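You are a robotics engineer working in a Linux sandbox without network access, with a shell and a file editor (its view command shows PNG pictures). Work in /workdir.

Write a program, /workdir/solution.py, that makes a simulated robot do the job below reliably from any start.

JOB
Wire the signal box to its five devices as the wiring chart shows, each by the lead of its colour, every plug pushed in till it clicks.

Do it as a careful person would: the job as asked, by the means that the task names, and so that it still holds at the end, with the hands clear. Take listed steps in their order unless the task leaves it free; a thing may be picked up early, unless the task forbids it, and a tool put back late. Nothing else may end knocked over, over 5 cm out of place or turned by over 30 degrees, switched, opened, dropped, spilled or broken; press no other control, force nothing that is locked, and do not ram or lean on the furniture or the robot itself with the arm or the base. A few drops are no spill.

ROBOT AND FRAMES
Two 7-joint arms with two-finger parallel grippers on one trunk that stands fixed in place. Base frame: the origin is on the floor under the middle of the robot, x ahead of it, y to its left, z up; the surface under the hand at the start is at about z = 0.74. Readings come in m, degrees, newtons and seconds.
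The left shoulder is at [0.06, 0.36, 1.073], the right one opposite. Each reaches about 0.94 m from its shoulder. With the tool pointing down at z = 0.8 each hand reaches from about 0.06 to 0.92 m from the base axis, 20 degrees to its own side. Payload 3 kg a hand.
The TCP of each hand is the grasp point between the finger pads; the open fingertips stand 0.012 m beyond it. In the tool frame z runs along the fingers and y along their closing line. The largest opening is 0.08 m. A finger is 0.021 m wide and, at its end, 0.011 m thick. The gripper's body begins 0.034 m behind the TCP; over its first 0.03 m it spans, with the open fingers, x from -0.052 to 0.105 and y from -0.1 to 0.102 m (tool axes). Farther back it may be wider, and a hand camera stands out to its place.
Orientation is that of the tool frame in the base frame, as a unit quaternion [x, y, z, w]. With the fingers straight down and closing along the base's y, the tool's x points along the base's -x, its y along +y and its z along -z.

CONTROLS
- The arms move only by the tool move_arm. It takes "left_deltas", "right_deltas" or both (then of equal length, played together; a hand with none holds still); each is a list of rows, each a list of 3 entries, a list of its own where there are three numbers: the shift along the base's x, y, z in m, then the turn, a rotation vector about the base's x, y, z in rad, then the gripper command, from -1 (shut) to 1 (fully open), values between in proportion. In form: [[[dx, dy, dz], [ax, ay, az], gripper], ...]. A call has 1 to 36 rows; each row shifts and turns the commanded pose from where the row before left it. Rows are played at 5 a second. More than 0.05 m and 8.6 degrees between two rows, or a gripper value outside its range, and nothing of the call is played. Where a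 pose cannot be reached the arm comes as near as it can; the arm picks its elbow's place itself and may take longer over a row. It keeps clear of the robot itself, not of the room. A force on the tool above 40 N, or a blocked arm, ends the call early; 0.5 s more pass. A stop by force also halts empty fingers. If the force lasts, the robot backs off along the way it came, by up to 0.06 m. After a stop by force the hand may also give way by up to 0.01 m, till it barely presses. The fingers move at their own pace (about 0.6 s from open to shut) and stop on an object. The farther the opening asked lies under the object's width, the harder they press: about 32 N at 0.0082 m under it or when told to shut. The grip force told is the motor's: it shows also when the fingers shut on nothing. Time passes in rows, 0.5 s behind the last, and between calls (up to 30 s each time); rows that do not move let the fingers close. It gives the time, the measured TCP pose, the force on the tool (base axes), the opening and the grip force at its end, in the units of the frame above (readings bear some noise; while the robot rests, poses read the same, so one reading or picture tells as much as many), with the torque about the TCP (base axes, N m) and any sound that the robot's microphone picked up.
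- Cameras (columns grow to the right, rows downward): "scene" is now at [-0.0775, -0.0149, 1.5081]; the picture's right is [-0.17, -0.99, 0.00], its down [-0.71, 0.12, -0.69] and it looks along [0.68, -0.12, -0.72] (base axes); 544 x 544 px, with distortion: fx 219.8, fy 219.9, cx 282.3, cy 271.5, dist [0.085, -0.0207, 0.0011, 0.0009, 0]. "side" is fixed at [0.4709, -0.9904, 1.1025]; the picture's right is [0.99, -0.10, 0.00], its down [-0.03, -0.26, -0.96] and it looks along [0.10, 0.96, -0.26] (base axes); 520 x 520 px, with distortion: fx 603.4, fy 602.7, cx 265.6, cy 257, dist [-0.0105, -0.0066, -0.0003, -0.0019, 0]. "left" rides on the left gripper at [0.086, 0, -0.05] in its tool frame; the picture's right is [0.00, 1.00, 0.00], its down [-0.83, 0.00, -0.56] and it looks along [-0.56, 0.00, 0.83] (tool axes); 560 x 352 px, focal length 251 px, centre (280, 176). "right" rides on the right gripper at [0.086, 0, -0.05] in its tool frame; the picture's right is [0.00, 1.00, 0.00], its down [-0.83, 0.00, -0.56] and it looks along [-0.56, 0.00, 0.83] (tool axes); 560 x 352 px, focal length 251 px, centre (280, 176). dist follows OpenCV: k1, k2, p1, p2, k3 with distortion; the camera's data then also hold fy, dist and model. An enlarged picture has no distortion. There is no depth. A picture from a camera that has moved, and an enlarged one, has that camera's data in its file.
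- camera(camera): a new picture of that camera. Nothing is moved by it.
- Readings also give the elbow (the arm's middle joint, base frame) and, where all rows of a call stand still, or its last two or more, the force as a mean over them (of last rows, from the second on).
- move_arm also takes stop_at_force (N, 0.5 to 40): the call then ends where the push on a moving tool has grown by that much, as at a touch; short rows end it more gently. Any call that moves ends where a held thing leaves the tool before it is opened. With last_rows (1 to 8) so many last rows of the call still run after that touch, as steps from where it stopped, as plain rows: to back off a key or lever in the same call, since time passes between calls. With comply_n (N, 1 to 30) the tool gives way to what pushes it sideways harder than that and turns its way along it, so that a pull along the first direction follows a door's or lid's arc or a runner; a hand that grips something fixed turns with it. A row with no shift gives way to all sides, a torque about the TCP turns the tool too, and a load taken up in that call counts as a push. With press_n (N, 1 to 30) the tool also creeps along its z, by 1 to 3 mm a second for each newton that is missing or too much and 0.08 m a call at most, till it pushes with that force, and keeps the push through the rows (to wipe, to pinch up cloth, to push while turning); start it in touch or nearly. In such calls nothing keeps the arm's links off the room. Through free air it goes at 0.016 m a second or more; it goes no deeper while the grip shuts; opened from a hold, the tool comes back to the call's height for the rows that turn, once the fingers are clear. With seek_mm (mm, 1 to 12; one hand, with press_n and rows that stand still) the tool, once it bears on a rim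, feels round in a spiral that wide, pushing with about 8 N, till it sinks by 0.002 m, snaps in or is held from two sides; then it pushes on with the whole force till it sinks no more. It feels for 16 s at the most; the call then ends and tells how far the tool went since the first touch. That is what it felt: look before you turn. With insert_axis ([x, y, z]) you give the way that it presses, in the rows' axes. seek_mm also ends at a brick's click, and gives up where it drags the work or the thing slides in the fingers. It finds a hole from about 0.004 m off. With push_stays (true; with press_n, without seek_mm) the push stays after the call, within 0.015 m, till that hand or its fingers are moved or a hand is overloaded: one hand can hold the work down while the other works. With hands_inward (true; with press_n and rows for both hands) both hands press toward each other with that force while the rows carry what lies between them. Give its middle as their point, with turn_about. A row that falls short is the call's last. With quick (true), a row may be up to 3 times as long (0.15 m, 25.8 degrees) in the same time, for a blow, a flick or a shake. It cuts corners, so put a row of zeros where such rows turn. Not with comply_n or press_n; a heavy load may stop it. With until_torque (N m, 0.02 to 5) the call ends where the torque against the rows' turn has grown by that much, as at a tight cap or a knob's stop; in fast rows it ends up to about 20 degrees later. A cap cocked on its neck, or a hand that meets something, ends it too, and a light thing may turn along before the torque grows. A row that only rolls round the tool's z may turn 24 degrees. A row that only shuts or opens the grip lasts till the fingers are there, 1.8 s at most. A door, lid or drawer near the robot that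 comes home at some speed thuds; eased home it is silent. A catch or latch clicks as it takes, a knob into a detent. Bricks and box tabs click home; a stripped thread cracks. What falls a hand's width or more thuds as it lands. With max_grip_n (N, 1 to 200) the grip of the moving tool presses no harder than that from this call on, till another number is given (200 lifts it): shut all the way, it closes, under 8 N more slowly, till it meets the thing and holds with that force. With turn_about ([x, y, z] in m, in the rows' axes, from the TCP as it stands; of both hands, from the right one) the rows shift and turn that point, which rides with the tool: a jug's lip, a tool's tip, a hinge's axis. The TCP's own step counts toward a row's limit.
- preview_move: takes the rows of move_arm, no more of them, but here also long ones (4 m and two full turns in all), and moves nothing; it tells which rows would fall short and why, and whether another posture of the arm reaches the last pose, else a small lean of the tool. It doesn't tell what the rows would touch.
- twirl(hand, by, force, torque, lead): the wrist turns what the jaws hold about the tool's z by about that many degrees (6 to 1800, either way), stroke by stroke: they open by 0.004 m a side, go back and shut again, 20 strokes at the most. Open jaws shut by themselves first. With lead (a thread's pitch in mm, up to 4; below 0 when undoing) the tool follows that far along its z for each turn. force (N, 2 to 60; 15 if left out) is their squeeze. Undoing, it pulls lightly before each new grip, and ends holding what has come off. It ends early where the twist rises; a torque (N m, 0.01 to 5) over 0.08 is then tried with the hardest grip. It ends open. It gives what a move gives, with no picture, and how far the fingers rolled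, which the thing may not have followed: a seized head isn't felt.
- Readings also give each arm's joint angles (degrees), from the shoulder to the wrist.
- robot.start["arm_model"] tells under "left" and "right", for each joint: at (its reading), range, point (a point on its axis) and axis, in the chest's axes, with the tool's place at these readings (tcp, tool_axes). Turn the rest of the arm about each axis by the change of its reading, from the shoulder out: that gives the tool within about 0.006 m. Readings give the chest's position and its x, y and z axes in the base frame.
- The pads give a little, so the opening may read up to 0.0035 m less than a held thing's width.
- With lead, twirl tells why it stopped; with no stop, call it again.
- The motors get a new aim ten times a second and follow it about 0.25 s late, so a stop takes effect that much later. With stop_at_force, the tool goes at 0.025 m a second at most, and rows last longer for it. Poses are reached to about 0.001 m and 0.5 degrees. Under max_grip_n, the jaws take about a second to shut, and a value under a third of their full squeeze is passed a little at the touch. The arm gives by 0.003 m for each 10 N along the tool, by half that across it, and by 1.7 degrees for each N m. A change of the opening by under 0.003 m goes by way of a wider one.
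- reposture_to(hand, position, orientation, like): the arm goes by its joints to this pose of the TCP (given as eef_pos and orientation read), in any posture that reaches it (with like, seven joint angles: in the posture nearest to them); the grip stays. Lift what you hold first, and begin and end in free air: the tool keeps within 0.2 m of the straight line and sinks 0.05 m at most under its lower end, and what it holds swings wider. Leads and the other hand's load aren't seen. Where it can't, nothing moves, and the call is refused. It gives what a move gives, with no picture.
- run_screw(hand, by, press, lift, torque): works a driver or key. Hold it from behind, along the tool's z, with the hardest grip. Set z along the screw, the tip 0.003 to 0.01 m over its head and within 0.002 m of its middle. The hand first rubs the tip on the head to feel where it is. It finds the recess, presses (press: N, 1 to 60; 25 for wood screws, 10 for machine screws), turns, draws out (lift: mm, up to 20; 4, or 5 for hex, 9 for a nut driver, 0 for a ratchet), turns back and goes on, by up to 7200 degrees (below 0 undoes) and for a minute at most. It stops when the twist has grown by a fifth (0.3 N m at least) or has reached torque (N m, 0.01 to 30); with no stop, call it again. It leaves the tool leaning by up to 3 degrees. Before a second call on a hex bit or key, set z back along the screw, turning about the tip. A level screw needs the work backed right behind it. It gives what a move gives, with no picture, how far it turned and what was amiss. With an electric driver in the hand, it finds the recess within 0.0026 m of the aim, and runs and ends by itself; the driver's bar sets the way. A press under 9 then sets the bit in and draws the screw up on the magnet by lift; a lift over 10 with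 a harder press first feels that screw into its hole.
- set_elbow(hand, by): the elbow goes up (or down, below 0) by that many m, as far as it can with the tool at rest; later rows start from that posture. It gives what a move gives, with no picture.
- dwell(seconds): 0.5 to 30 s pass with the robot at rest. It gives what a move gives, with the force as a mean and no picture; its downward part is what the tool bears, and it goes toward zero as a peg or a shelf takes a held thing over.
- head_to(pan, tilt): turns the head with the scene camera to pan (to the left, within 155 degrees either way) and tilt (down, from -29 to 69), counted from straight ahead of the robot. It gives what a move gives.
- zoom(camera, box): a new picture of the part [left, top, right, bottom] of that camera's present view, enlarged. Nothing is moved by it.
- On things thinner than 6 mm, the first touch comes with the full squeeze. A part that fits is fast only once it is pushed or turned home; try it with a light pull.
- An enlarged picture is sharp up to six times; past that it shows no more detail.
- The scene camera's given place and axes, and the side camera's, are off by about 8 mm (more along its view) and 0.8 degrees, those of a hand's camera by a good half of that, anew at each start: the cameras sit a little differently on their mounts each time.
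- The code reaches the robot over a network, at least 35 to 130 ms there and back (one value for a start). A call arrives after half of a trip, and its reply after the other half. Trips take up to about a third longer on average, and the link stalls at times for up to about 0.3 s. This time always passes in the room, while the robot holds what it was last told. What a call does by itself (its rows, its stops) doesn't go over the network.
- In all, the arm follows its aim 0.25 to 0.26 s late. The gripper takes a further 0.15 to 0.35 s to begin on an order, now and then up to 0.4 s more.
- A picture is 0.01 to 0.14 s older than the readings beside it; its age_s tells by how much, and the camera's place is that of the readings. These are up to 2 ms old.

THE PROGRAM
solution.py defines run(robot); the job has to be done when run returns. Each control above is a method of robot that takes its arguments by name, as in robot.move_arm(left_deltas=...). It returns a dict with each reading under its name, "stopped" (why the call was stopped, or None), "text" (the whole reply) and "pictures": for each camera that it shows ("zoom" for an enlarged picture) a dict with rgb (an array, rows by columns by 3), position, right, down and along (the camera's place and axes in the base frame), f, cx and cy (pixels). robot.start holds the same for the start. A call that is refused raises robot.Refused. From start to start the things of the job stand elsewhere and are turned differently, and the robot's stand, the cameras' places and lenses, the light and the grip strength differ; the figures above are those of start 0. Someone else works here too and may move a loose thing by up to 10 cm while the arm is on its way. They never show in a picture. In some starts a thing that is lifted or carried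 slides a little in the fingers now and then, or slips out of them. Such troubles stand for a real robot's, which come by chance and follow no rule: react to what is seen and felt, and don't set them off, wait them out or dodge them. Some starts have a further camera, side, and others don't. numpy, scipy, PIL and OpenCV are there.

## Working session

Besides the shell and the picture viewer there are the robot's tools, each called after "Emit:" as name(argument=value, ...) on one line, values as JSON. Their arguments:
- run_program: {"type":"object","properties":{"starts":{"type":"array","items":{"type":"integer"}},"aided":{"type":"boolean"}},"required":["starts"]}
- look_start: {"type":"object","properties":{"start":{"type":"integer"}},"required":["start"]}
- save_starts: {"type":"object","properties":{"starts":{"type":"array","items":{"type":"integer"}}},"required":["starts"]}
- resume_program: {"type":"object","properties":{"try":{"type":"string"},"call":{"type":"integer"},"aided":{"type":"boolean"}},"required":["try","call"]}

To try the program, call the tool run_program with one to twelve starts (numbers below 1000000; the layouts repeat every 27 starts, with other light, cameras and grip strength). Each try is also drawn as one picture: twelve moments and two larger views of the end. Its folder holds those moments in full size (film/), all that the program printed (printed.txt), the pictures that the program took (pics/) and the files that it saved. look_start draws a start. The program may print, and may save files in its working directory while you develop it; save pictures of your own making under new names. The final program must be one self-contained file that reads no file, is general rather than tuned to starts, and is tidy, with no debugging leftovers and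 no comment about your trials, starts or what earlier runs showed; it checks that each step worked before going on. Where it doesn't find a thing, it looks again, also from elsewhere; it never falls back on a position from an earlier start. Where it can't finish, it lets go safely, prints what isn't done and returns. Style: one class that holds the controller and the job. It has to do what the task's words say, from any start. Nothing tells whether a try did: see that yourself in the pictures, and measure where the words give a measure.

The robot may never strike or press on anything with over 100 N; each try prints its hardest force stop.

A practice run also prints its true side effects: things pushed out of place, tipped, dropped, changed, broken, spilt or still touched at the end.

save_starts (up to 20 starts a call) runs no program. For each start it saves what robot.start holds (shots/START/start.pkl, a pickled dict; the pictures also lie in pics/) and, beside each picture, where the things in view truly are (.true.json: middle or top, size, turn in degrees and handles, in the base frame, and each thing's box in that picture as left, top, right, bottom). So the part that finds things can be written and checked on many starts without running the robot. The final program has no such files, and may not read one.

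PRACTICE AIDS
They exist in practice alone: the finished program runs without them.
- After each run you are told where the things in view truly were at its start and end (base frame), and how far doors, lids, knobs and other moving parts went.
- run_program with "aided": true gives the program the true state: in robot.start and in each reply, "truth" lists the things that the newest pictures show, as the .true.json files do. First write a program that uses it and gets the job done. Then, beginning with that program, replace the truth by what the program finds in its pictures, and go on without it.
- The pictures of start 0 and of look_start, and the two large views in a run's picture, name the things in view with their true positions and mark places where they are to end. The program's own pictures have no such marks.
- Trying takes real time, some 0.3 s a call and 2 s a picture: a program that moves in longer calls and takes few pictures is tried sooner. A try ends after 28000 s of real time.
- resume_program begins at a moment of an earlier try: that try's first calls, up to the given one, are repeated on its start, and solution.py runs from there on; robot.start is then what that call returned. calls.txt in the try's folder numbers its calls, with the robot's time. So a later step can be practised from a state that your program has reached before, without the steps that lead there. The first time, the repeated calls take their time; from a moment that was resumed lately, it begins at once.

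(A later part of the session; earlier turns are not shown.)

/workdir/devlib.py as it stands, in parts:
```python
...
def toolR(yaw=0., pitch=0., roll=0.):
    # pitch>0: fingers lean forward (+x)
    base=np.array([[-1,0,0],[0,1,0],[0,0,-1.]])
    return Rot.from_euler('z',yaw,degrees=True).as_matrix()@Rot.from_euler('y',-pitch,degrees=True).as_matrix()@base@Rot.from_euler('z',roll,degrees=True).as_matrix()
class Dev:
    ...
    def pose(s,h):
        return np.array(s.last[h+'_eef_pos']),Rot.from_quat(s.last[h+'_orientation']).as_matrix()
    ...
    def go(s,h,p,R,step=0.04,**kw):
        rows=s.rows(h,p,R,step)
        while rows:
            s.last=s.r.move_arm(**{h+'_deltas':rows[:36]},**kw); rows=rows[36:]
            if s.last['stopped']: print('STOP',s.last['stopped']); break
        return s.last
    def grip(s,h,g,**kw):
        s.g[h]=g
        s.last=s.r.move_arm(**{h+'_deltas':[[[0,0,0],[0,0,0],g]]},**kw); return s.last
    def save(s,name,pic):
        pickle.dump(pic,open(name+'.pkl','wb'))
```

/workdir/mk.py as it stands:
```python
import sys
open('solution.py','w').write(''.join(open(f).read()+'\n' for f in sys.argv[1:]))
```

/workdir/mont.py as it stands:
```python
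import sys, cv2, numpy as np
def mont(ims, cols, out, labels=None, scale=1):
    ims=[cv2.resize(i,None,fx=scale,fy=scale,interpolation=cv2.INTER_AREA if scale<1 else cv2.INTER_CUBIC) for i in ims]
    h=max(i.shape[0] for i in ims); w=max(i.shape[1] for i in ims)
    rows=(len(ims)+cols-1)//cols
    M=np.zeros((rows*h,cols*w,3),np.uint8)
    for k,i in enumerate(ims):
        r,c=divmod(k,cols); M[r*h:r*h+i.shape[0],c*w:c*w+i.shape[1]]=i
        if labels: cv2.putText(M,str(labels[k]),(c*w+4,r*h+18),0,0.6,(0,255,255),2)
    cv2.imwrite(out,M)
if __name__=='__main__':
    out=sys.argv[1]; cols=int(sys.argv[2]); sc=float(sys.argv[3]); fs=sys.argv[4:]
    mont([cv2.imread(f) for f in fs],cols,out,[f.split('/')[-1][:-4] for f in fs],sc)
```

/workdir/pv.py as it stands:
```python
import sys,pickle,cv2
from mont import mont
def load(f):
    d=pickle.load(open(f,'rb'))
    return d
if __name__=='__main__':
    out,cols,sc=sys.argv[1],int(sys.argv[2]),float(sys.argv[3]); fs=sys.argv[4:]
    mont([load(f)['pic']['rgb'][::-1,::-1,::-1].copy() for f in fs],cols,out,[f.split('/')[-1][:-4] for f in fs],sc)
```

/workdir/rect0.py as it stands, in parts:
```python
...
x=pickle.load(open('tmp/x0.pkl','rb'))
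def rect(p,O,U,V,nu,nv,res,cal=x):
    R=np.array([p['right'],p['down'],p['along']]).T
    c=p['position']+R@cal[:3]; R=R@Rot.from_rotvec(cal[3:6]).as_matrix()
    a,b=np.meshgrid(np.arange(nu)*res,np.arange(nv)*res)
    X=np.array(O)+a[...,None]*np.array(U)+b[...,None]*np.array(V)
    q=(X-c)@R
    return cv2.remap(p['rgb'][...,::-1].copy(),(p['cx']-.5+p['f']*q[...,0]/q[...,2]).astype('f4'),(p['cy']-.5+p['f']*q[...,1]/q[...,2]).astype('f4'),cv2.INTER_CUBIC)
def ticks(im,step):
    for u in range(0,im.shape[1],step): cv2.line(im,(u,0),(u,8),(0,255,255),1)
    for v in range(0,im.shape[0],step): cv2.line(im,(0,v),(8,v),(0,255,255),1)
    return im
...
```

View /workdir/tmp/a.png

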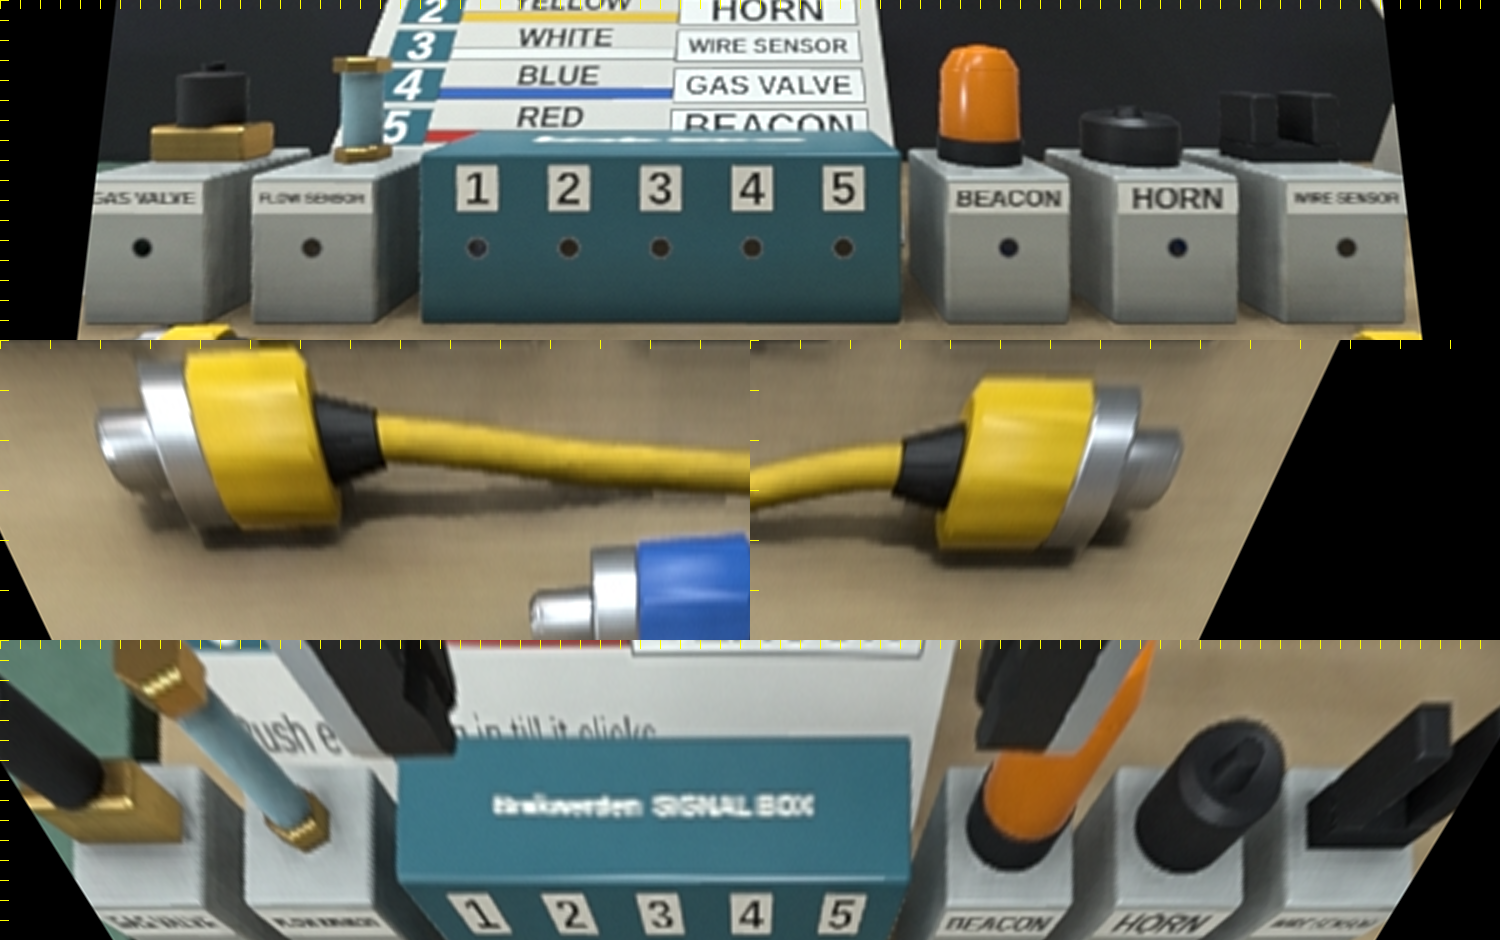

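```bash
cd /workdir; cat >> devlib.py <<'E'
    def snap(s,h,b=None):
        r=s.r.camera(camera=h) if b is None else s.r.zoom(camera=h,box=b)
        s.n+=1
        s.save('p%02d'%s.n,dict(hand=h,pic=list(r['pictures'].values())[0],last={a:b for a,b in s.last.items() if a!='pictures'}))
        return r
    def say(s,h,tag=''):
        L=s.last
        extra=[l for l in L['text'].split('\n') if not l.startswith(('left_','right_','chest','head','clock','left joints','right joints'))]
        print(tag,L['clock'],L[h+'_eef_pos'],L[h+'_wrist_force'],L[h+'_ft_torque'],L[h+'_gripper_width'],L[h+'_finger_force'],L['stopped'],extra)
    def look(s,h,X,half):
        p,R=s.pose(h); q=R.T@(np.array(X)-p)-[0.086,0,-0.05]
        al=q@[-0.5613,0,0.8276]; u=280+251.1*q[1]/al; v=176+251.1*(q@[-0.8276,0,-0.5613])/al
        w=251.1*half/al; 
        return s.snap(h,[int(max(0,u-w)),int(max(0,v-w*.63)),int(min(560,u+w)),int(min(352,v+w*.63))])
E
cat > e1.py <<'E'
def run(robot):
    import time
    t0=time.time()
    d=Dev(robot)
    d.go('right',[0.66,-0.25,0.90],toolR(70,15))
    d.g['left']=0
    R=toolR(90,22)
    d.go('left',[0.568,0.1885,0.80],R); d.say('left')
    d.snap('left')
    d.go('left',[0.568,0.1885,0.762],R,step=0.015); d.say('left')
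    d.go('left',[0.568,0.1885,0.750],R,step=0.002,stop_at_force=3); d.say('left','touch')
    p,_=d.pose('left')
    d.go('left',p+[0,0,0.001],R); d.say('left')
    d.snap('left')
    d.grip('left',-1); d.say('left','grip')
    d.snap('left',[190,220,370,352])
    d.go('left',[0.568,0.17,0.82],R,step=0.02); d.say('left')
    d.snap('left',[190,220,370,352])
    R=toolR(0,22)
    d.go('left',[0.66,0.0,0.82],R,step=0.02); d.say('left')
    d.go('left',[0.72,-0.0296,0.7755+0.008],R,step=0.02); d.say('left')
    d.snap('left'); d.snap('left',[190,220,370,352])
    d.look('right',[0.74,-0.03,0.775],0.08)
    d.snap('side')
    print(time.time()-t0)
    for i in range(14):
        p,_=d.pose('left')
        d.last=robot.move_arm(left_deltas=[[[0.002,0,0],[0,0,0],-1]],stop_at_force=20); d.say('left',i)
        if d.last['stopped']: break
    d.look('right',[0.74,-0.03,0.775],0.08)
    print(time.time()-t0)
E
python3 mk.py devlib.py e1.py
```

```text
(no output)
```

Emit:
run_program(starts=[0])

```text
start 0: the program ran to its end; ended at 28 s after 32 calls; force stops 0; side effects: sg white lead a is still touched; picture: runs/005_start0/film.png
truly, at the start (base frame, m): blue lead middle [0.686, -0.178, 0.744]; blue plug middle [0.697, 0.086, 0.748], turned 4.0 degrees; blue plug middle [0.648, -0.442, 0.748], turned 172.0 degrees; green lead middle [0.497, -0.066, 0.744]; green plug middle [0.489, 0.2, 0.748], turned 1.0 degrees; green plug middle [0.5, -0.333, 0.748], turned -179.0 degrees; red lead middle [0.622, -0.061, 0.743]; red plug middle [0.629, 0.205, 0.749], turned 179.0 degrees; red plug middle [0.616, -0.328, 0.749], turned 179.0 degrees; yellow lead middle [0.731, -0.093, 0.743]; yellow plug middle [0.732, 0.174, 0.749], turned -177.0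 degrees; yellow plug middle [0.727, -0.36, 0.749], turned -1.0 degrees; white lead middle [0.573, -0.069, 0.744]; white plug middle [0.568, 0.197, 0.748], turned 0.0 degrees; white plug middle [0.572, -0.336, 0.748], turned -180.0 degrees; setting torch middle [0.57, 0.504, 0.803], turned -90.0 degrees
truly, at the end (base frame, m): blue lead middle [0.686, -0.178, 0.744]; blue plug middle [0.697, 0.086, 0.748], turned 4.0 degrees; blue plug middle [0.648, -0.442, 0.748], turned 172.0 degrees; green lead middle [0.497, -0.066, 0.744]; green plug middle [0.489, 0.2, 0.748], turned 1.0 degrees; green plug middle [0.5, -0.333, 0.748], turned -179.0 degrees; red lead middle [0.622, -0.061, 0.743]; red plug middle [0.629, 0.205, 0.749], turned 179.0 degrees; red plug middle [0.616, -0.328, 0.749], turned 179.0 degrees; yellow lead middle [0.731, -0.093, 0.743]; yellow plug middle [0.732, 0.174, 0.749], turned -177.0 degrees; yellow plug middle [0.727, -0.36, 0.749], turned -1.0 degrees; white lead middle [0.571, -0.158, 0.748]; white plug middle [0.74, -0.03, 0.773], turned -82.0 degrees; white plug middle [0.573, -0.395, 0.748], turned -167.0 degrees; wiring chart middle [0.972, 0.028, 0.873], turned -90.0 degrees
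 5.9 [0.5668, 0.1891, 0.8005] [-0.6, -0.3, 0.7] [-0.02, 0.01, -0.03] 0.0399 0.0 None []
 7.1 [0.5683, 0.1874, 0.7623] [-1.1, -0.3, 0.0] [-0.01, -0.02, 0.0] 0.0399 0.0 None []
STOP stopped in row 6 (left hand): the force on the tool changed by as much as was asked; the commanded pose now lies on the row's line, as far along as the tool got
touch 8.9 [0.5691, 0.1891, 0.7552] [-0.2, 0.0, 2.5] [0.03, 0.02, -0.02] 0.0399 0.0 stopped in row 6 (left hand): the force on the tool changed by as much as was asked; the commanded pose now lies on the row's line, as far along as the tool got ["stopped in row 6 (left hand): the force on the tool changed by as much as was asked; the commanded pose now lies on the row's line, as far along as the tool got"]
 9.6 [0.5693, 0.1893, 0.7561] [0.6, 0.5, -0.3] [0.0, -0.01, 0.0] 0.0399 0.1 None []
grip 10.8 [0.5693, 0.1892, 0.7561] [-0.8, -0.1, -0.2] [-0.02, 0.03, 0.0] 0.0148 32.2 None []
 12.2 [0.5675, 0.1701, 0.8217] [0.9, -0.6, -0.4] [0.02, 0.01, 0.02] 0.0148 31.7 None []
 15.4 [0.6608, -0.001, 0.8183] [-0.1, -0.6, -0.2] [0.0, -0.02, 0.0] 0.0148 32.1 None []
 16.8 [0.7198, -0.0297, 0.7834] [0.2, 0.4, 0.2] [-0.01, 0.01, 0.0] 0.0148 31.6 None []
25.767407655715942
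0 17.7 [0.7221, -0.0286, 0.7835] [-0.3, 0.8, -0.1] [0.03, -0.01, -0.04] 0.0148 32.4 None []
1 18.4 [0.7236, -0.029, 0.7845] [0.7, -0.3, 0.7] [-0.04, -0.03, 0.0] 0.0148 31.8 None []
2 19.2 [0.7255, -0.0292, 0.7837] [0.5, -0.1, -0.6] [0.0, -0.02, 0.05] 0.0148 31.8 None []
3 19.9 [0.7275, -0.0294, 0.7844] [-0.7, 0.7, -0.6] [0.02, 0.01, 0.0] 0.0148 32.1 None []
4 20.7 [0.7299, -0.0291, 0.7837] [0.2, -0.5, -1.3] [0.0, -0.02, -0.01] 0.0148 31.6 None []
5 21.4 [0.7312, -0.0294, 0.7837] [-1.4, 1.0, 0.4] [0.01, -0.06, 0.04] 0.0148 32.7 None []
6 22.2 [0.7312, -0.0293, 0.7838] [-6.5, 1.8, 0.6] [0.02, 0.02, 0.05] 0.0148 32.2 None []
7 23.0 [0.7313, -0.0294, 0.7838] [-12.5, 2.8, 1.3] [0.02, 0.03, 0.11] 0.0148 31.5 None []
8 23.7 [0.7313, -0.0295, 0.7838] [-18.4, 4.5, 3.1] [0.07, 0.04, 0.13] 0.0148 31.7 None []
9 24.5 [0.7313, -0.0295, 0.7837] [-26.1, 5.7, 4.9] [0.09, 0.01, 0.22] 0.0148 31.9 None []
10 25.2 [0.7315, -0.0298, 0.7833] [-30.8, 7.9, 5.0] [0.08, 0.15, 0.26] 0.0148 32.2 None []
11 25.9 [0.7325, -0.0301, 0.7823] [-34.6, 7.6, 3.8] [0.07, 0.2, 0.21] 0.0149 32.4 None []
12 26.7 [0.7339, -0.0303, 0.7814] [-34.8, 6.5, 1.8] [0.06, 0.2, 0.26] 0.0149 32.2 None []
13 27.4 [0.7359, -0.03, 0.7807] [-34.6, 6.3, 1.3] [0.02, 0.21, 0.15] 0.0148 31.6 None []
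42.53956842422485
```

```bash
cd /workdir; python3 pv.py tmp/a.png 3 1 runs/005_start0/p0[12345679].pkl
```

```text
(no output)
```

View /workdir/tmp/a.png

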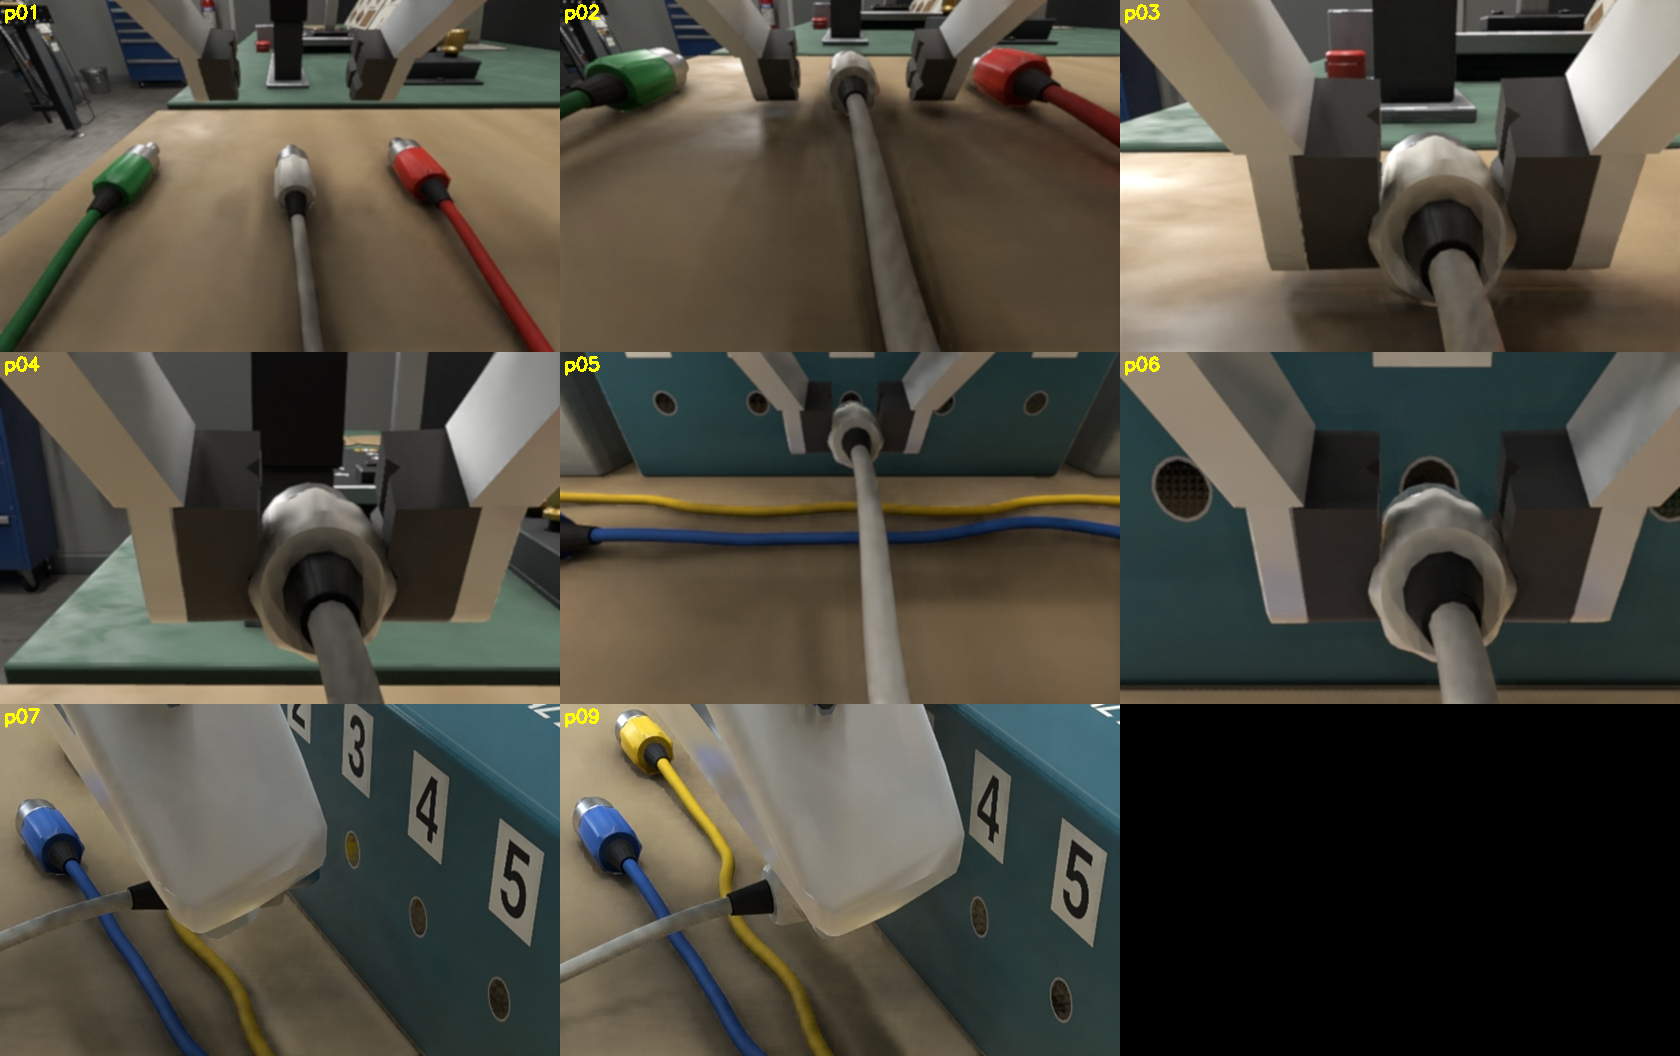

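```bash
cd /workdir; sed -n 14,22p runs/005_start0/calls.txt; cat > e1.py <<'E'
def run(robot):
    import time
    t0=time.time()
    d=Dev(robot); d.last=robot.dwell(seconds=0.5); d.g['left']=-1
    R=toolR(0,22)
    d.go('right',[0.70,-0.22,0.80],toolR(85,20))
    d.look('right',[0.755,-0.03,0.775],0.04)
    d.go('left',[0.728,-0.0296,0.7835],R,step=0.02); d.say('left')
    d.look('right',[0.755,-0.03,0.775],0.03)
    print(time.time()-t0)
    d.last=robot.move_arm(left_deltas=[[[0,0,0],[0,0,0],-1]]*5,press_n=20,seek_mm=4,insert_axis=[1,0,0]); d.say('left','seek')
    print(time.time()-t0)
    d.look('right',[0.755,-0.03,0.775],0.03)
    d.snap('left',[190,220,370,352])
    d.last=robot.dwell(seconds=0.5); d.say('left')
    for i in range(3):
        d.last=robot.move_arm(left_deltas=[[[-0.001,0,0],[0,0,0],-1]]*1+[[[0,0,0],[0,0,0],-1]]*2); d.say('left',i)
    d.look('right',[0.755,-0.03,0.775],0.03)
    print(time.time()-t0)
E
python3 mk.py devlib.py e1.py
```

```text
14 16.8 s camera
15 16.9 s zoom
16 16.9 s zoom
17 17.0 s camera
18 17.7 s move_arm
19 18.4 s move_arm
20 19.2 s move_arm
21 19.9 s move_arm
22 20.7 s move_arm
```

Emit:
resume_program(try="005_start0", call=17)

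```text
start 0: the program ran to its end; ended at 31 s after 13 calls; force stops 1, the hardest at 40 N; side effects: sg white lead a is still touched; picture: runs/006_start0/film.png
truly, at the start (base frame, m): blue lead middle [0.686, -0.178, 0.744]; blue plug middle [0.697, 0.086, 0.748], turned 4.0 degrees; blue plug middle [0.648, -0.442, 0.748], turned 172.0 degrees; green lead middle [0.497, -0.066, 0.744]; green plug middle [0.489, 0.2, 0.748], turned 1.0 degrees; green plug middle [0.5, -0.333, 0.748], turned -179.0 degrees; red lead middle [0.622, -0.061, 0.743]; red plug middle [0.629, 0.205, 0.749], turned 179.0 degrees; red plug middle [0.616, -0.328, 0.749], turned 179.0 degrees; yellow lead middle [0.731, -0.093, 0.743]; yellow plug middle [0.732, 0.174, 0.749], turned -177.0 degrees; yellow plug middle [0.727, -0.36, 0.749], turned -1.0 degrees; white lead middle [0.573, -0.069, 0.744]; white plug middle [0.568, 0.197, 0.748], turned 0.0 degrees; white plug middle [0.572, -0.336, 0.748], turned -180.0 degrees; setting torch middle [0.57, 0.504, 0.803], turned -90.0 degrees
truly, at the end (base frame, m): blue lead middle [0.686, -0.178, 0.744]; blue plug middle [0.697, 0.086, 0.748], turned 4.0 degrees; blue plug middle [0.648, -0.442, 0.748], turned 172.0 degrees; green lead middle [0.497, -0.066, 0.744]; green plug middle [0.489, 0.2, 0.748], turned 1.0 degrees; green plug middle [0.5, -0.333, 0.748], turned -179.0 degrees; red lead middle [0.622, -0.061, 0.743]; red plug middle [0.629, 0.205, 0.749], turned 179.0 degrees; red plug middle [0.616, -0.328, 0.749], turned 179.0 degrees; yellow lead middle [0.731, -0.093, 0.743]; yellow plug middle [0.732, 0.174, 0.749], turned -177.0 degrees; yellow plug middle [0.727, -0.36, 0.749], turned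 -1.0 degrees; white lead middle [0.576, -0.161, 0.752]; white plug middle [0.752, -0.03, 0.78], turned -91.0 degrees; white plug middle [0.573, -0.395, 0.748], turned -164.0 degrees; wiring chart middle [0.972, 0.028, 0.873], turned -90.0 degrees
STOP stopped in row 3 (right hand): the force on the tool passed its limit at 40 N (the readings are from after the stop); the commanded pose is now the measured one
 20.3 [0.7282, -0.029, 0.7838] [0.8, -0.2, -0.4] [-0.02, -0.03, 0.02] 0.0151 32.4 None ['stops so far: 1, the hardest at 40 N']
7.14565372467041
seek 26.3 [0.7443, -0.0307, 0.7888] [-0.6, 1.1, 0.2] [-0.04, -0.07, 0.07] 0.0151 32.5 stopped in row 5 (left hand): it sank and bears again, or is held from two sides; the commanded pose is now the measured one ['the left tool went since the first touch: [0.0129, -0.0011, 0.0055]', 'heard: snap', 'stops so far: 1, the hardest at 40 N', 'stopped in row 5 (left hand): it sank and bears again, or is held from two sides; the commanded pose is now the measured one']
14.72614312171936
 27.5 [0.7443, -0.0307, 0.7888] [-0.8, 1.2, 0.0] [-0.04, 0.0, 0.04] 0.0151 32.3 None ['stops so far: 1, the hardest at 40 N']
0 28.6 [0.7442, -0.0306, 0.7888] [3.3, -0.7, -1.4] [-0.02, 0.0, -0.02] 0.0151 32.3 None ['stops so far: 1, the hardest at 40 N']
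1 29.7 [0.7442, -0.0306, 0.7888] [5.7, 0.2, -1.7] [-0.08, -0.06, -0.03] 0.0151 32.2 None ['stops so far: 1, the hardest at 40 N']
2 30.9 [0.7442, -0.0306, 0.7888] [5.7, -1.2, -1.6] [0.02, -0.01, -0.05] 0.0151 31.6 None ['stops so far: 1, the hardest at 40 N']
21.45086646080017
```

```bash
cd /workdir; python3 pv.py tmp/a.png 2 1 runs/006_start0/p0[1234].pkl; python3 -c "
import pickle
d=pickle.load(open('runs/006_start0/p01.pkl','rb')); print(d['last']['text'])"
```

```text
clock: 19.4
left_eef_pos: [0.72, -0.0282, 0.7837]
left_orientation: [0.0, 0.982, 0.0, 0.189]
left_wrist_force: [-0.2, -0.2, 0.5]
left_ft_torque: [-0.02, 0.0, -0.02]
left_gripper_width: 0.0151
left_finger_force: 32.5
left_joint angles: [44.0, 55.8, -15.2, 85.0, -1.3, 22.5, 38.4]
left_elbow: [0.2959, 0.1641, 1.1863]
right_eef_pos: [0.6911, -0.2252, 0.8185]
right_orientation: [-0.651, 0.741, 0.11, 0.123]
right_wrist_force: [-2.7, -1.1, 1.1]
right_ft_torque: [0.03, -0.19, -0.09]
right_gripper_width: 0.0801
right_finger_force: 0.0
right_joint angles: [-2.8, 36.7, 13.2, 108.5, 20.1, 32.3, -91.8]
right_elbow: [0.3131, -0.3558, 1.2803]
right joints allow a turn about the tool's z of: [230.0, -160.0]
chest position: [-0.0001, 0.0001, 1.0728]
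chest axes: [[1.0, 0.0001, 0.0001], [-0.0001, 1.0, -0.0001], [-0.0001, 0.0001, 1.0]]
head pan, tilt: [-9.8, 46.0]
stops so far: 1, the hardest at 40 N
stopped in row 3 (right hand): the force on the tool passed its limit at 40 N (the readings are from after the stop); the commanded pose is now the measured one
```

View /workdir/tmp/a.png

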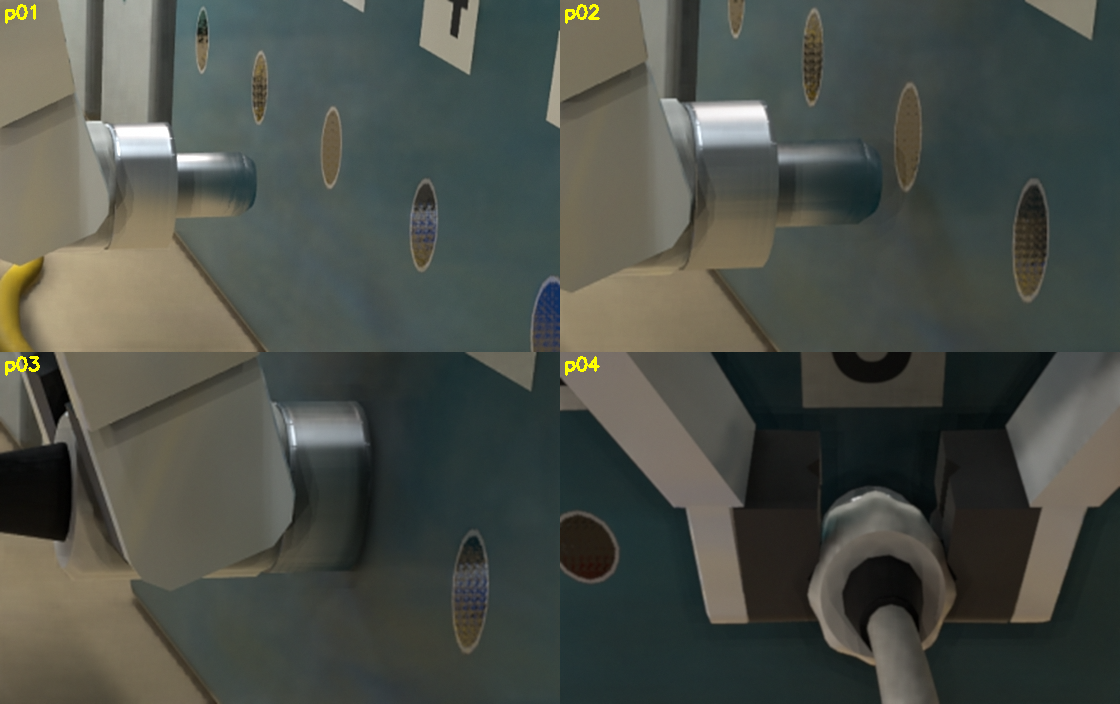

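```bash
cd /workdir; cat >> devlib.py <<'E'
    def go2(s,goals,step=0.045,still=2):
        n=max(len(s.rows(h,p,R,step)) for h,(p,R) in goals.items())
        rows={h+'_deltas':s.rows(h,p,R,n=n)+[[[0,0,0],[0,0,0],s.g[h]]]*still for h,(p,R) in goals.items()}
        for i in range(0,n+still,36):
            s.last=s.r.move_arm(**{k:v[i:i+36] for k,v in rows.items()})
            if s.last['stopped']: print('STOP',s.last['stopped']); break
E
cat > e1.py <<'E'
def run(robot):
    import time
    t0=time.time()
    d=Dev(robot)
    d.go2({'left':([0.50,0.15,0.95],toolR(0,0)),'right':([0.50,-0.14,1.0],toolR(90,56))})
    d.grip('left',-0.55)
    d.look('right',[0.475,0.15,1.0],0.11)
    d.look('right',[0.5,0.15,0.96],0.04)
    d.go2({'left':([0.50,0.15,0.95],toolR(90,0))})
    d.look('right',[0.5,0.15,1.0],0.12)
    d.look('right',[0.5,0.15,0.965],0.05)
    d.go2({'left':([0.50,0.15,0.95],toolR(-90,0))})
    d.look('right',[0.5,0.15,1.0],0.12)
    d.g['left']=1
    d.go2({'left':([0.45,0.45,1.05],toolR(0,0)),'right':([0.55,-0.14,0.95],toolR(0,20))})
    for p,R in [([0.62,-0.03,0.86],toolR(0,25)),([0.62,-0.2,0.88],toolR(35,20)),([0.62,0.05,0.88],toolR(-35,20)),([0.66,-0.03,0.9],toolR(0,0)),
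                ([0.62,-0.03,0.90],toolR(0,45)),([0.62,-0.03,0.88],toolR(0,25,30)),([0.62,-0.03,0.88],toolR(0,25,-30))]:
        d.go2({'right':(p,R)}); d.say('right')
        d.look('right',[0.768,-0.03,0.78],0.14)
    d.go2({'right':([0.70,-0.46,0.98],toolR(90,25))}); d.snap('right')
    d.go2({'right':([0.60,-0.03,1.0],toolR(0,30))}); d.snap('right'); d.look('right',[0.97,0.0,0.89],0.25)
    t=time.time(); print(robot.preview_move(right_deltas=[[[0.1,0.1,-0.1],[0,0,1],1],[[0.1,0.1,-0.1],[0,0,-3],1],[[-0.1,-0.1,0.1],[0,0,1],1]])['text'],time.time()-t)
    d.go2({'left':([0.616,0.14,1.04],toolR(0,-18)),'right':([0.616,-0.32,1.04],toolR(0,-18))})
    d.snap('left',[75,0,485,258]); d.snap('right',[75,0,485,258])
    print(time.time()-t0)
E
python3 mk.py devlib.py e1.py
```

```text
(no output)
```

Emit:
run_program(starts=[0])

```text
start 0: the program ran to its end; ended at 43 s after 33 calls; force stops 0; side effects: none; picture: runs/007_start0/film.png
truly, at the start (base frame, m): blue lead middle [0.686, -0.178, 0.744]; blue plug middle [0.697, 0.086, 0.748], turned 4.0 degrees; blue plug middle [0.648, -0.442, 0.748], turned 172.0 degrees; green lead middle [0.497, -0.066, 0.744]; green plug middle [0.489, 0.2, 0.748], turned 1.0 degrees; green plug middle [0.5, -0.333, 0.748], turned -179.0 degrees; red lead middle [0.622, -0.061, 0.743]; red plug middle [0.629, 0.205, 0.749], turned 179.0 degrees; red plug middle [0.616, -0.328, 0.749], turned 179.0 degrees; yellow lead middle [0.731, -0.093, 0.743]; yellow plug middle [0.732, 0.174, 0.749], turned -177.0 degrees; yellow plug middle [0.727, -0.36, 0.749], turned -1.0 degrees; white lead middle [0.573, -0.069, 0.744]; white plug middle [0.568, 0.197, 0.748], turned 0.0 degrees; white plug middle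 [0.572, -0.336, 0.748], turned -180.0 degrees; setting torch middle [0.57, 0.504, 0.803], turned -90.0 degrees
truly, at the end (base frame, m): blue lead middle [0.686, -0.178, 0.744]; blue plug middle [0.697, 0.086, 0.748], turned 4.0 degrees; blue plug middle [0.648, -0.442, 0.748], turned 172.0 degrees; green lead middle [0.497, -0.066, 0.744]; green plug middle [0.489, 0.2, 0.748], turned 1.0 degrees; green plug middle [0.5, -0.333, 0.748], turned -179.0 degrees; red lead middle [0.622, -0.061, 0.743]; red plug middle [0.629, 0.205, 0.749], turned 179.0 degrees; red plug middle [0.616, -0.328, 0.749], turned 179.0 degrees; yellow lead middle [0.731, -0.093, 0.743]; yellow plug middle [0.732, 0.174, 0.749], turned -177.0 degrees; yellow plug middle [0.727, -0.36, 0.749], turned -1.0 degrees; white lead middle [0.573, -0.069, 0.744]; white plug middle [0.568, 0.197, 0.748], turned 0.0 degrees; white plug middle [0.572, -0.336, 0.748], turned -180.0 degrees; short top plate middle [0.662, -0.585, 0.757], turned -88.0 degrees
 19.9 [0.6192, -0.0297, 0.8591] [0.5, -0.5, -0.1] [-0.02, 0.0, -0.03] 0.0801 0.0 None []
 21.9 [0.6212, -0.2015, 0.8817] [-0.1, -0.4, 0.5] [0.0, -0.02, -0.01] 0.0801 0.1 None []
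 24.9 [0.6207, 0.0518, 0.88] [-1.0, -0.6, 0.8] [0.0, 0.01, 0.02] 0.0801 0.1 None []
 27.1 [0.6592, -0.0308, 0.8992] [-0.3, -0.6, 0.1] [0.01, -0.03, -0.01] 0.0801 0.0 None []
 29.5 [0.6194, -0.031, 0.8999] [0.7, -0.3, 0.3] [-0.01, 0.0, 0.02] 0.0801 0.1 None []
 31.5 [0.6205, -0.029, 0.8797] [-1.1, -1.0, 1.1] [0.01, 0.01, -0.06] 0.0801 0.1 None []
 34.1 [0.6197, -0.0303, 0.8795] [0.1, 0.3, 0.3] [-0.01, 0.0, 0.01] 0.0801 0.1 None []
right hand would fall short: row 2, 3 (row 2: the arm is stretched; short by 0.085 m and 84.0 degrees; another posture of the arm reaches the last pose) 1.0306553840637207
59.842435359954834
```

```bash
cd /workdir; cat > t1.py <<'E'
from rect0 import *
L=lambda k:pickle.load(open('runs/007_start0/p%02d.pkl'%k,'rb'))
a=rect(L(1)['pic'],[0.38,0.15,1.07],[1,0,0],[0,0,-1],460,340,0.0004)
b=rect(L(2)['pic'],[0.465,0.15,0.995],[1,0,0],[0,0,-1],460,340,0.0002)
c=rect(L(3)['pic'],[0.38,0.06,1.07],[1,0,0],[0,0,-1],600,340,0.0004)
d=rect(L(5)['pic'],[0.38,0.10,1.07],[1,0,0],[0,0,-1],600,340,0.0004)
e=rect(L(4)['pic'],[0.455,0.14,0.995],[1,0,0],[0,0,-1],460,340,0.0002)
f=L(13)['pic']['rgb'][::-1,::-1,::-1][:340,:460]
cv2.imwrite('tmp/a.png',np.vstack([np.hstack([ticks(a,25),ticks(b,50),ticks(c,25)]),np.hstack([ticks(e,50),f,ticks(d,25)])]))
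print(L(1)['last']['left_eef_pos'],L(3)['last']['left_eef_pos'],L(1)['last']['left_gripper_width'])
E
python3 t1.py
```

```text
[0.5, 0.15, 0.9512] [0.5003, 0.1495, 0.9495] 0.0183
```

View /workdir/tmp/a.png

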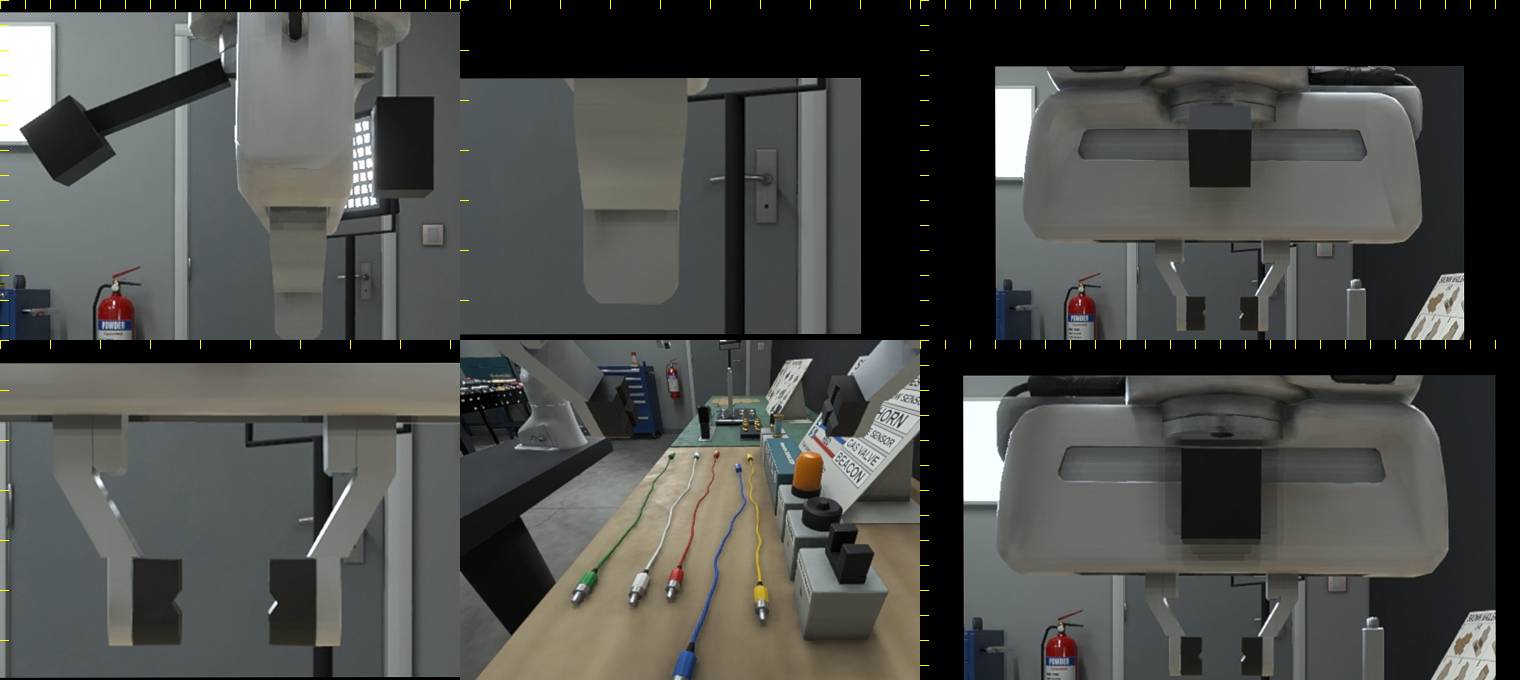

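```bash
cd /workdir; cat > t2.py <<'E'
import pickle,json,numpy as np,cv2
np.set_printoptions(precision=2,suppress=True,linewidth=160)
from collections import defaultdict
S=defaultdict(list)
for s in range(27):
    d=pickle.load(open(f'shots/{s}/start.pkl','rb'))
    for h in('left','right'):
        p=d['pictures'][h]; im=p['rgb'].astype('f4')
        R=np.array([p['right'],p['down'],p['along']]).T
        def px(X):
            q=(np.array(X)-p['position'])@R; return np.stack([p['cx']+p['f']*q[...,0]/q[...,2],p['cy']+p['f']*q[...,1]/q[...,2]],-1)
        hsv=cv2.cvtColor(p['rgb'],cv2.COLOR_RGB2HSV)
        m=(hsv[...,0]>5)&(hsv[...,0]<30)&(hsv[...,1]>40)&(hsv[...,1]<150)&(hsv[...,2]>70)
        wood=np.median(im[m],0); S['wood'].append(wood)
        m=(hsv[...,0]>85)&(hsv[...,0]<108)&(hsv[...,1]>110)
        if m.sum()>500: S['teal'].append(np.median(im[m],0)/wood)
        m=(hsv[...,0]>45)&(hsv[...,0]<88)&(hsv[...,1]>40)&(hsv[...,1]<140)
        if m.sum()>5000: S['bench'].append(np.median(im[m],0)/wood)
        for t in json.load(open(f'shots/{s}/pics/000_{h}.true.json'))['things']:
            if 'plug' in t['name'] and 'box' in t:
                l,tp,r,b=t['box']
                if l<5 or r>555 or tp<3 or b>230: continue
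                u=(l+r)/2; v=(tp+b)/2; u+=(r-l)*0.1*(1 if t['centre'][1]<0 else -1)
                c=np.median(im[int(v)-1:int(v)+2,int(u)-2:int(u)+3].reshape(-1,3),0)
                S[t['name']].append(c/wood)
for k,v in S.items():
    v=np.array(v); a=np.log(v[:,0]/v[:,1]); b=np.log(v[:,2]/v[:,1])
    print(k,len(v),np.median(v,0),'a',np.percentile(a,[0,10,50,90,100]),'b',np.percentile(b,[0,10,50,90,100]),'G',np.percentile(v[:,1],[0,50,100]))
E
python3 t2.py
```

```text
wood 54 [138.  120.5  91.5] a [0.05 0.1  0.14 0.18 0.21] b [-0.38 -0.31 -0.27 -0.21 -0.16] G [ 87.  120.5 153. ]
teal 52 [0.35 0.75 1.07] a [-0.87 -0.79 -0.73 -0.66 -0.58] b [0.3  0.34 0.36 0.38 0.4 ] G [0.58 0.75 0.88]
bench 30 [0.59 0.88 0.99] a [-0.55 -0.41 -0.4  -0.38 -0.37] b [0.05 0.1  0.12 0.13 0.15] G [0.7  0.88 1.  ]
blue plug 63 [0.5  0.9  1.93] a [-0.83 -0.74 -0.58 -0.48 -0.4 ] b [0.63 0.68 0.77 0.84 0.88] G [0.51 0.9  1.17]
green plug 28 [0.46 1.1  0.88] a [-1.01 -0.97 -0.87 -0.82 -0.71] b [-0.27 -0.26 -0.22 -0.18 -0.14] G [0.97 1.1  1.23]
red plug 56 [1.31 0.55 0.67] a [0.6  0.71 0.83 0.98 1.16] b [0.07 0.14 0.18 0.21 0.23] G [0.41 0.55 0.85]
yellow plug 65 [1.52 1.46 0.62] a [-0.02  0.02  0.04  0.05  0.09] b [-1.34 -1.1  -0.88 -0.65 -0.43] G [1.16 1.46 1.68]
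white plug 40 [1.46 1.67 2.1 ] a [-0.15 -0.15 -0.14 -0.13 -0.12] b [0.21 0.22 0.23 0.24 0.24] G [1.48 1.67 1.91]
```

```bash
cd /workdir; cat > t3.py <<'E'
from rect0 import *
from scipy.optimize import least_squares
np.set_printoptions(precision=4,suppress=True,linewidth=160)
L=lambda k:pickle.load(open('runs/007_start0/p%02d.pkl'%k,'rb'))['pic']
ys=[0.1453,0.0625,0.0164,-0.0296,-0.0757,-0.1218,-0.2051]
O=[];ims=[]
yy,xx=np.mgrid[-40:41,-40:41]; rr=np.hypot(xx,yy)*0.25
def cam(p,x):
    R=np.array([p['right'],p['down'],p['along']]).T
    return p['position']+R@x[:3],R@Rot.from_rotvec(x[3:6]).as_matrix()
def proj(p,x,X):
    c,R=cam(p,x); q=R.T@(X-c); return np.array([p['cx']+p['f']*q[0]/q[2],p['cy']+p['f']*q[1]/q[2]])
P={k:L(k) for k in range(6,13)}
for k,p in P.items():
    row=[]
    for i,y in enumerate(ys):
        c=np.array([0.768,y,0.7765]); uv=proj(p,x,c); ok=20<uv[0]<540 and 20<uv[1]<330
        for it in range(5):
            im=rect(p,c+[0,.01,.01],[0,-1,0],[0,0,-1],81,81,0.00025)
            w=im.astype(float); bg=np.median(w[(rr>7)&(rr<9)],0)
            dd=np.linalg.norm(w-bg,axis=2)/np.linalg.norm(bg); m=np.clip((dd-0.1)/0.1,0,1)*(rr<7.5)
            if m.sum()<100: ok=False;break
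            c=c+np.array([0,-(m*xx).sum(),-(m*yy).sum()])/m.sum()*0.00025
        row.append(im)
        if ok and 900<m.sum()<1500: O.append((k,i,proj(p,x,c)))
    ims.append(np.hstack(row))
cv2.imwrite('tmp/a.png',np.vstack(ims))
def res(z): return np.concatenate([proj(P[k],z,np.array([z[6]+z[7]*z[9+i],z[9+i],z[8]]))-uv for k,i,uv in O])
s=least_squares(res,np.r_[np.zeros(6),0.768,0,0.776,ys],loss='soft_l1',f_scale=0.3)
print(len(O),s.x,np.degrees(s.x[3:6]),np.std(s.fun),np.median(abs(s.fun)))
for k in P: print(k,np.array([r for (kk,_,_),r in zip(O,s.fun.reshape(-1,2)) if kk==k]).round(2).tolist())
E
python3 t3.py
```

```text
/workdir/t3.py:21: RuntimeWarning: invalid value encountered in divide
  dd=np.linalg.norm(w-bg,axis=2)/np.linalg.norm(bg); m=np.clip((dd-0.1)/0.1,0,1)*(rr<7.5)
Traceback (most recent call last):
  File "/workdir/t3.py", line 29, in <module>
    s=least_squares(res,np.r_[np.zeros(6),0.768,0,0.776,ys],loss='soft_l1',f_scale=0.3)
  File "/workdir/t3.py", line 28, in res
    def res(z): return np.concatenate([proj(P[k],z,np.array([z[6]+z[7]*z[9+i],z[9+i],z[8]]))-uv for k,i,uv in O])
                       ~~~~~~~~~~~~~~^^^^^^^^^^^^^^^^^^^^^^^^^^^^^^^^^^^^^^^^^^^^^^^^^^^^^^^^^^^^^^^^^^^^^^^^^^^^
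ValueError: need at least one array to concatenate
```

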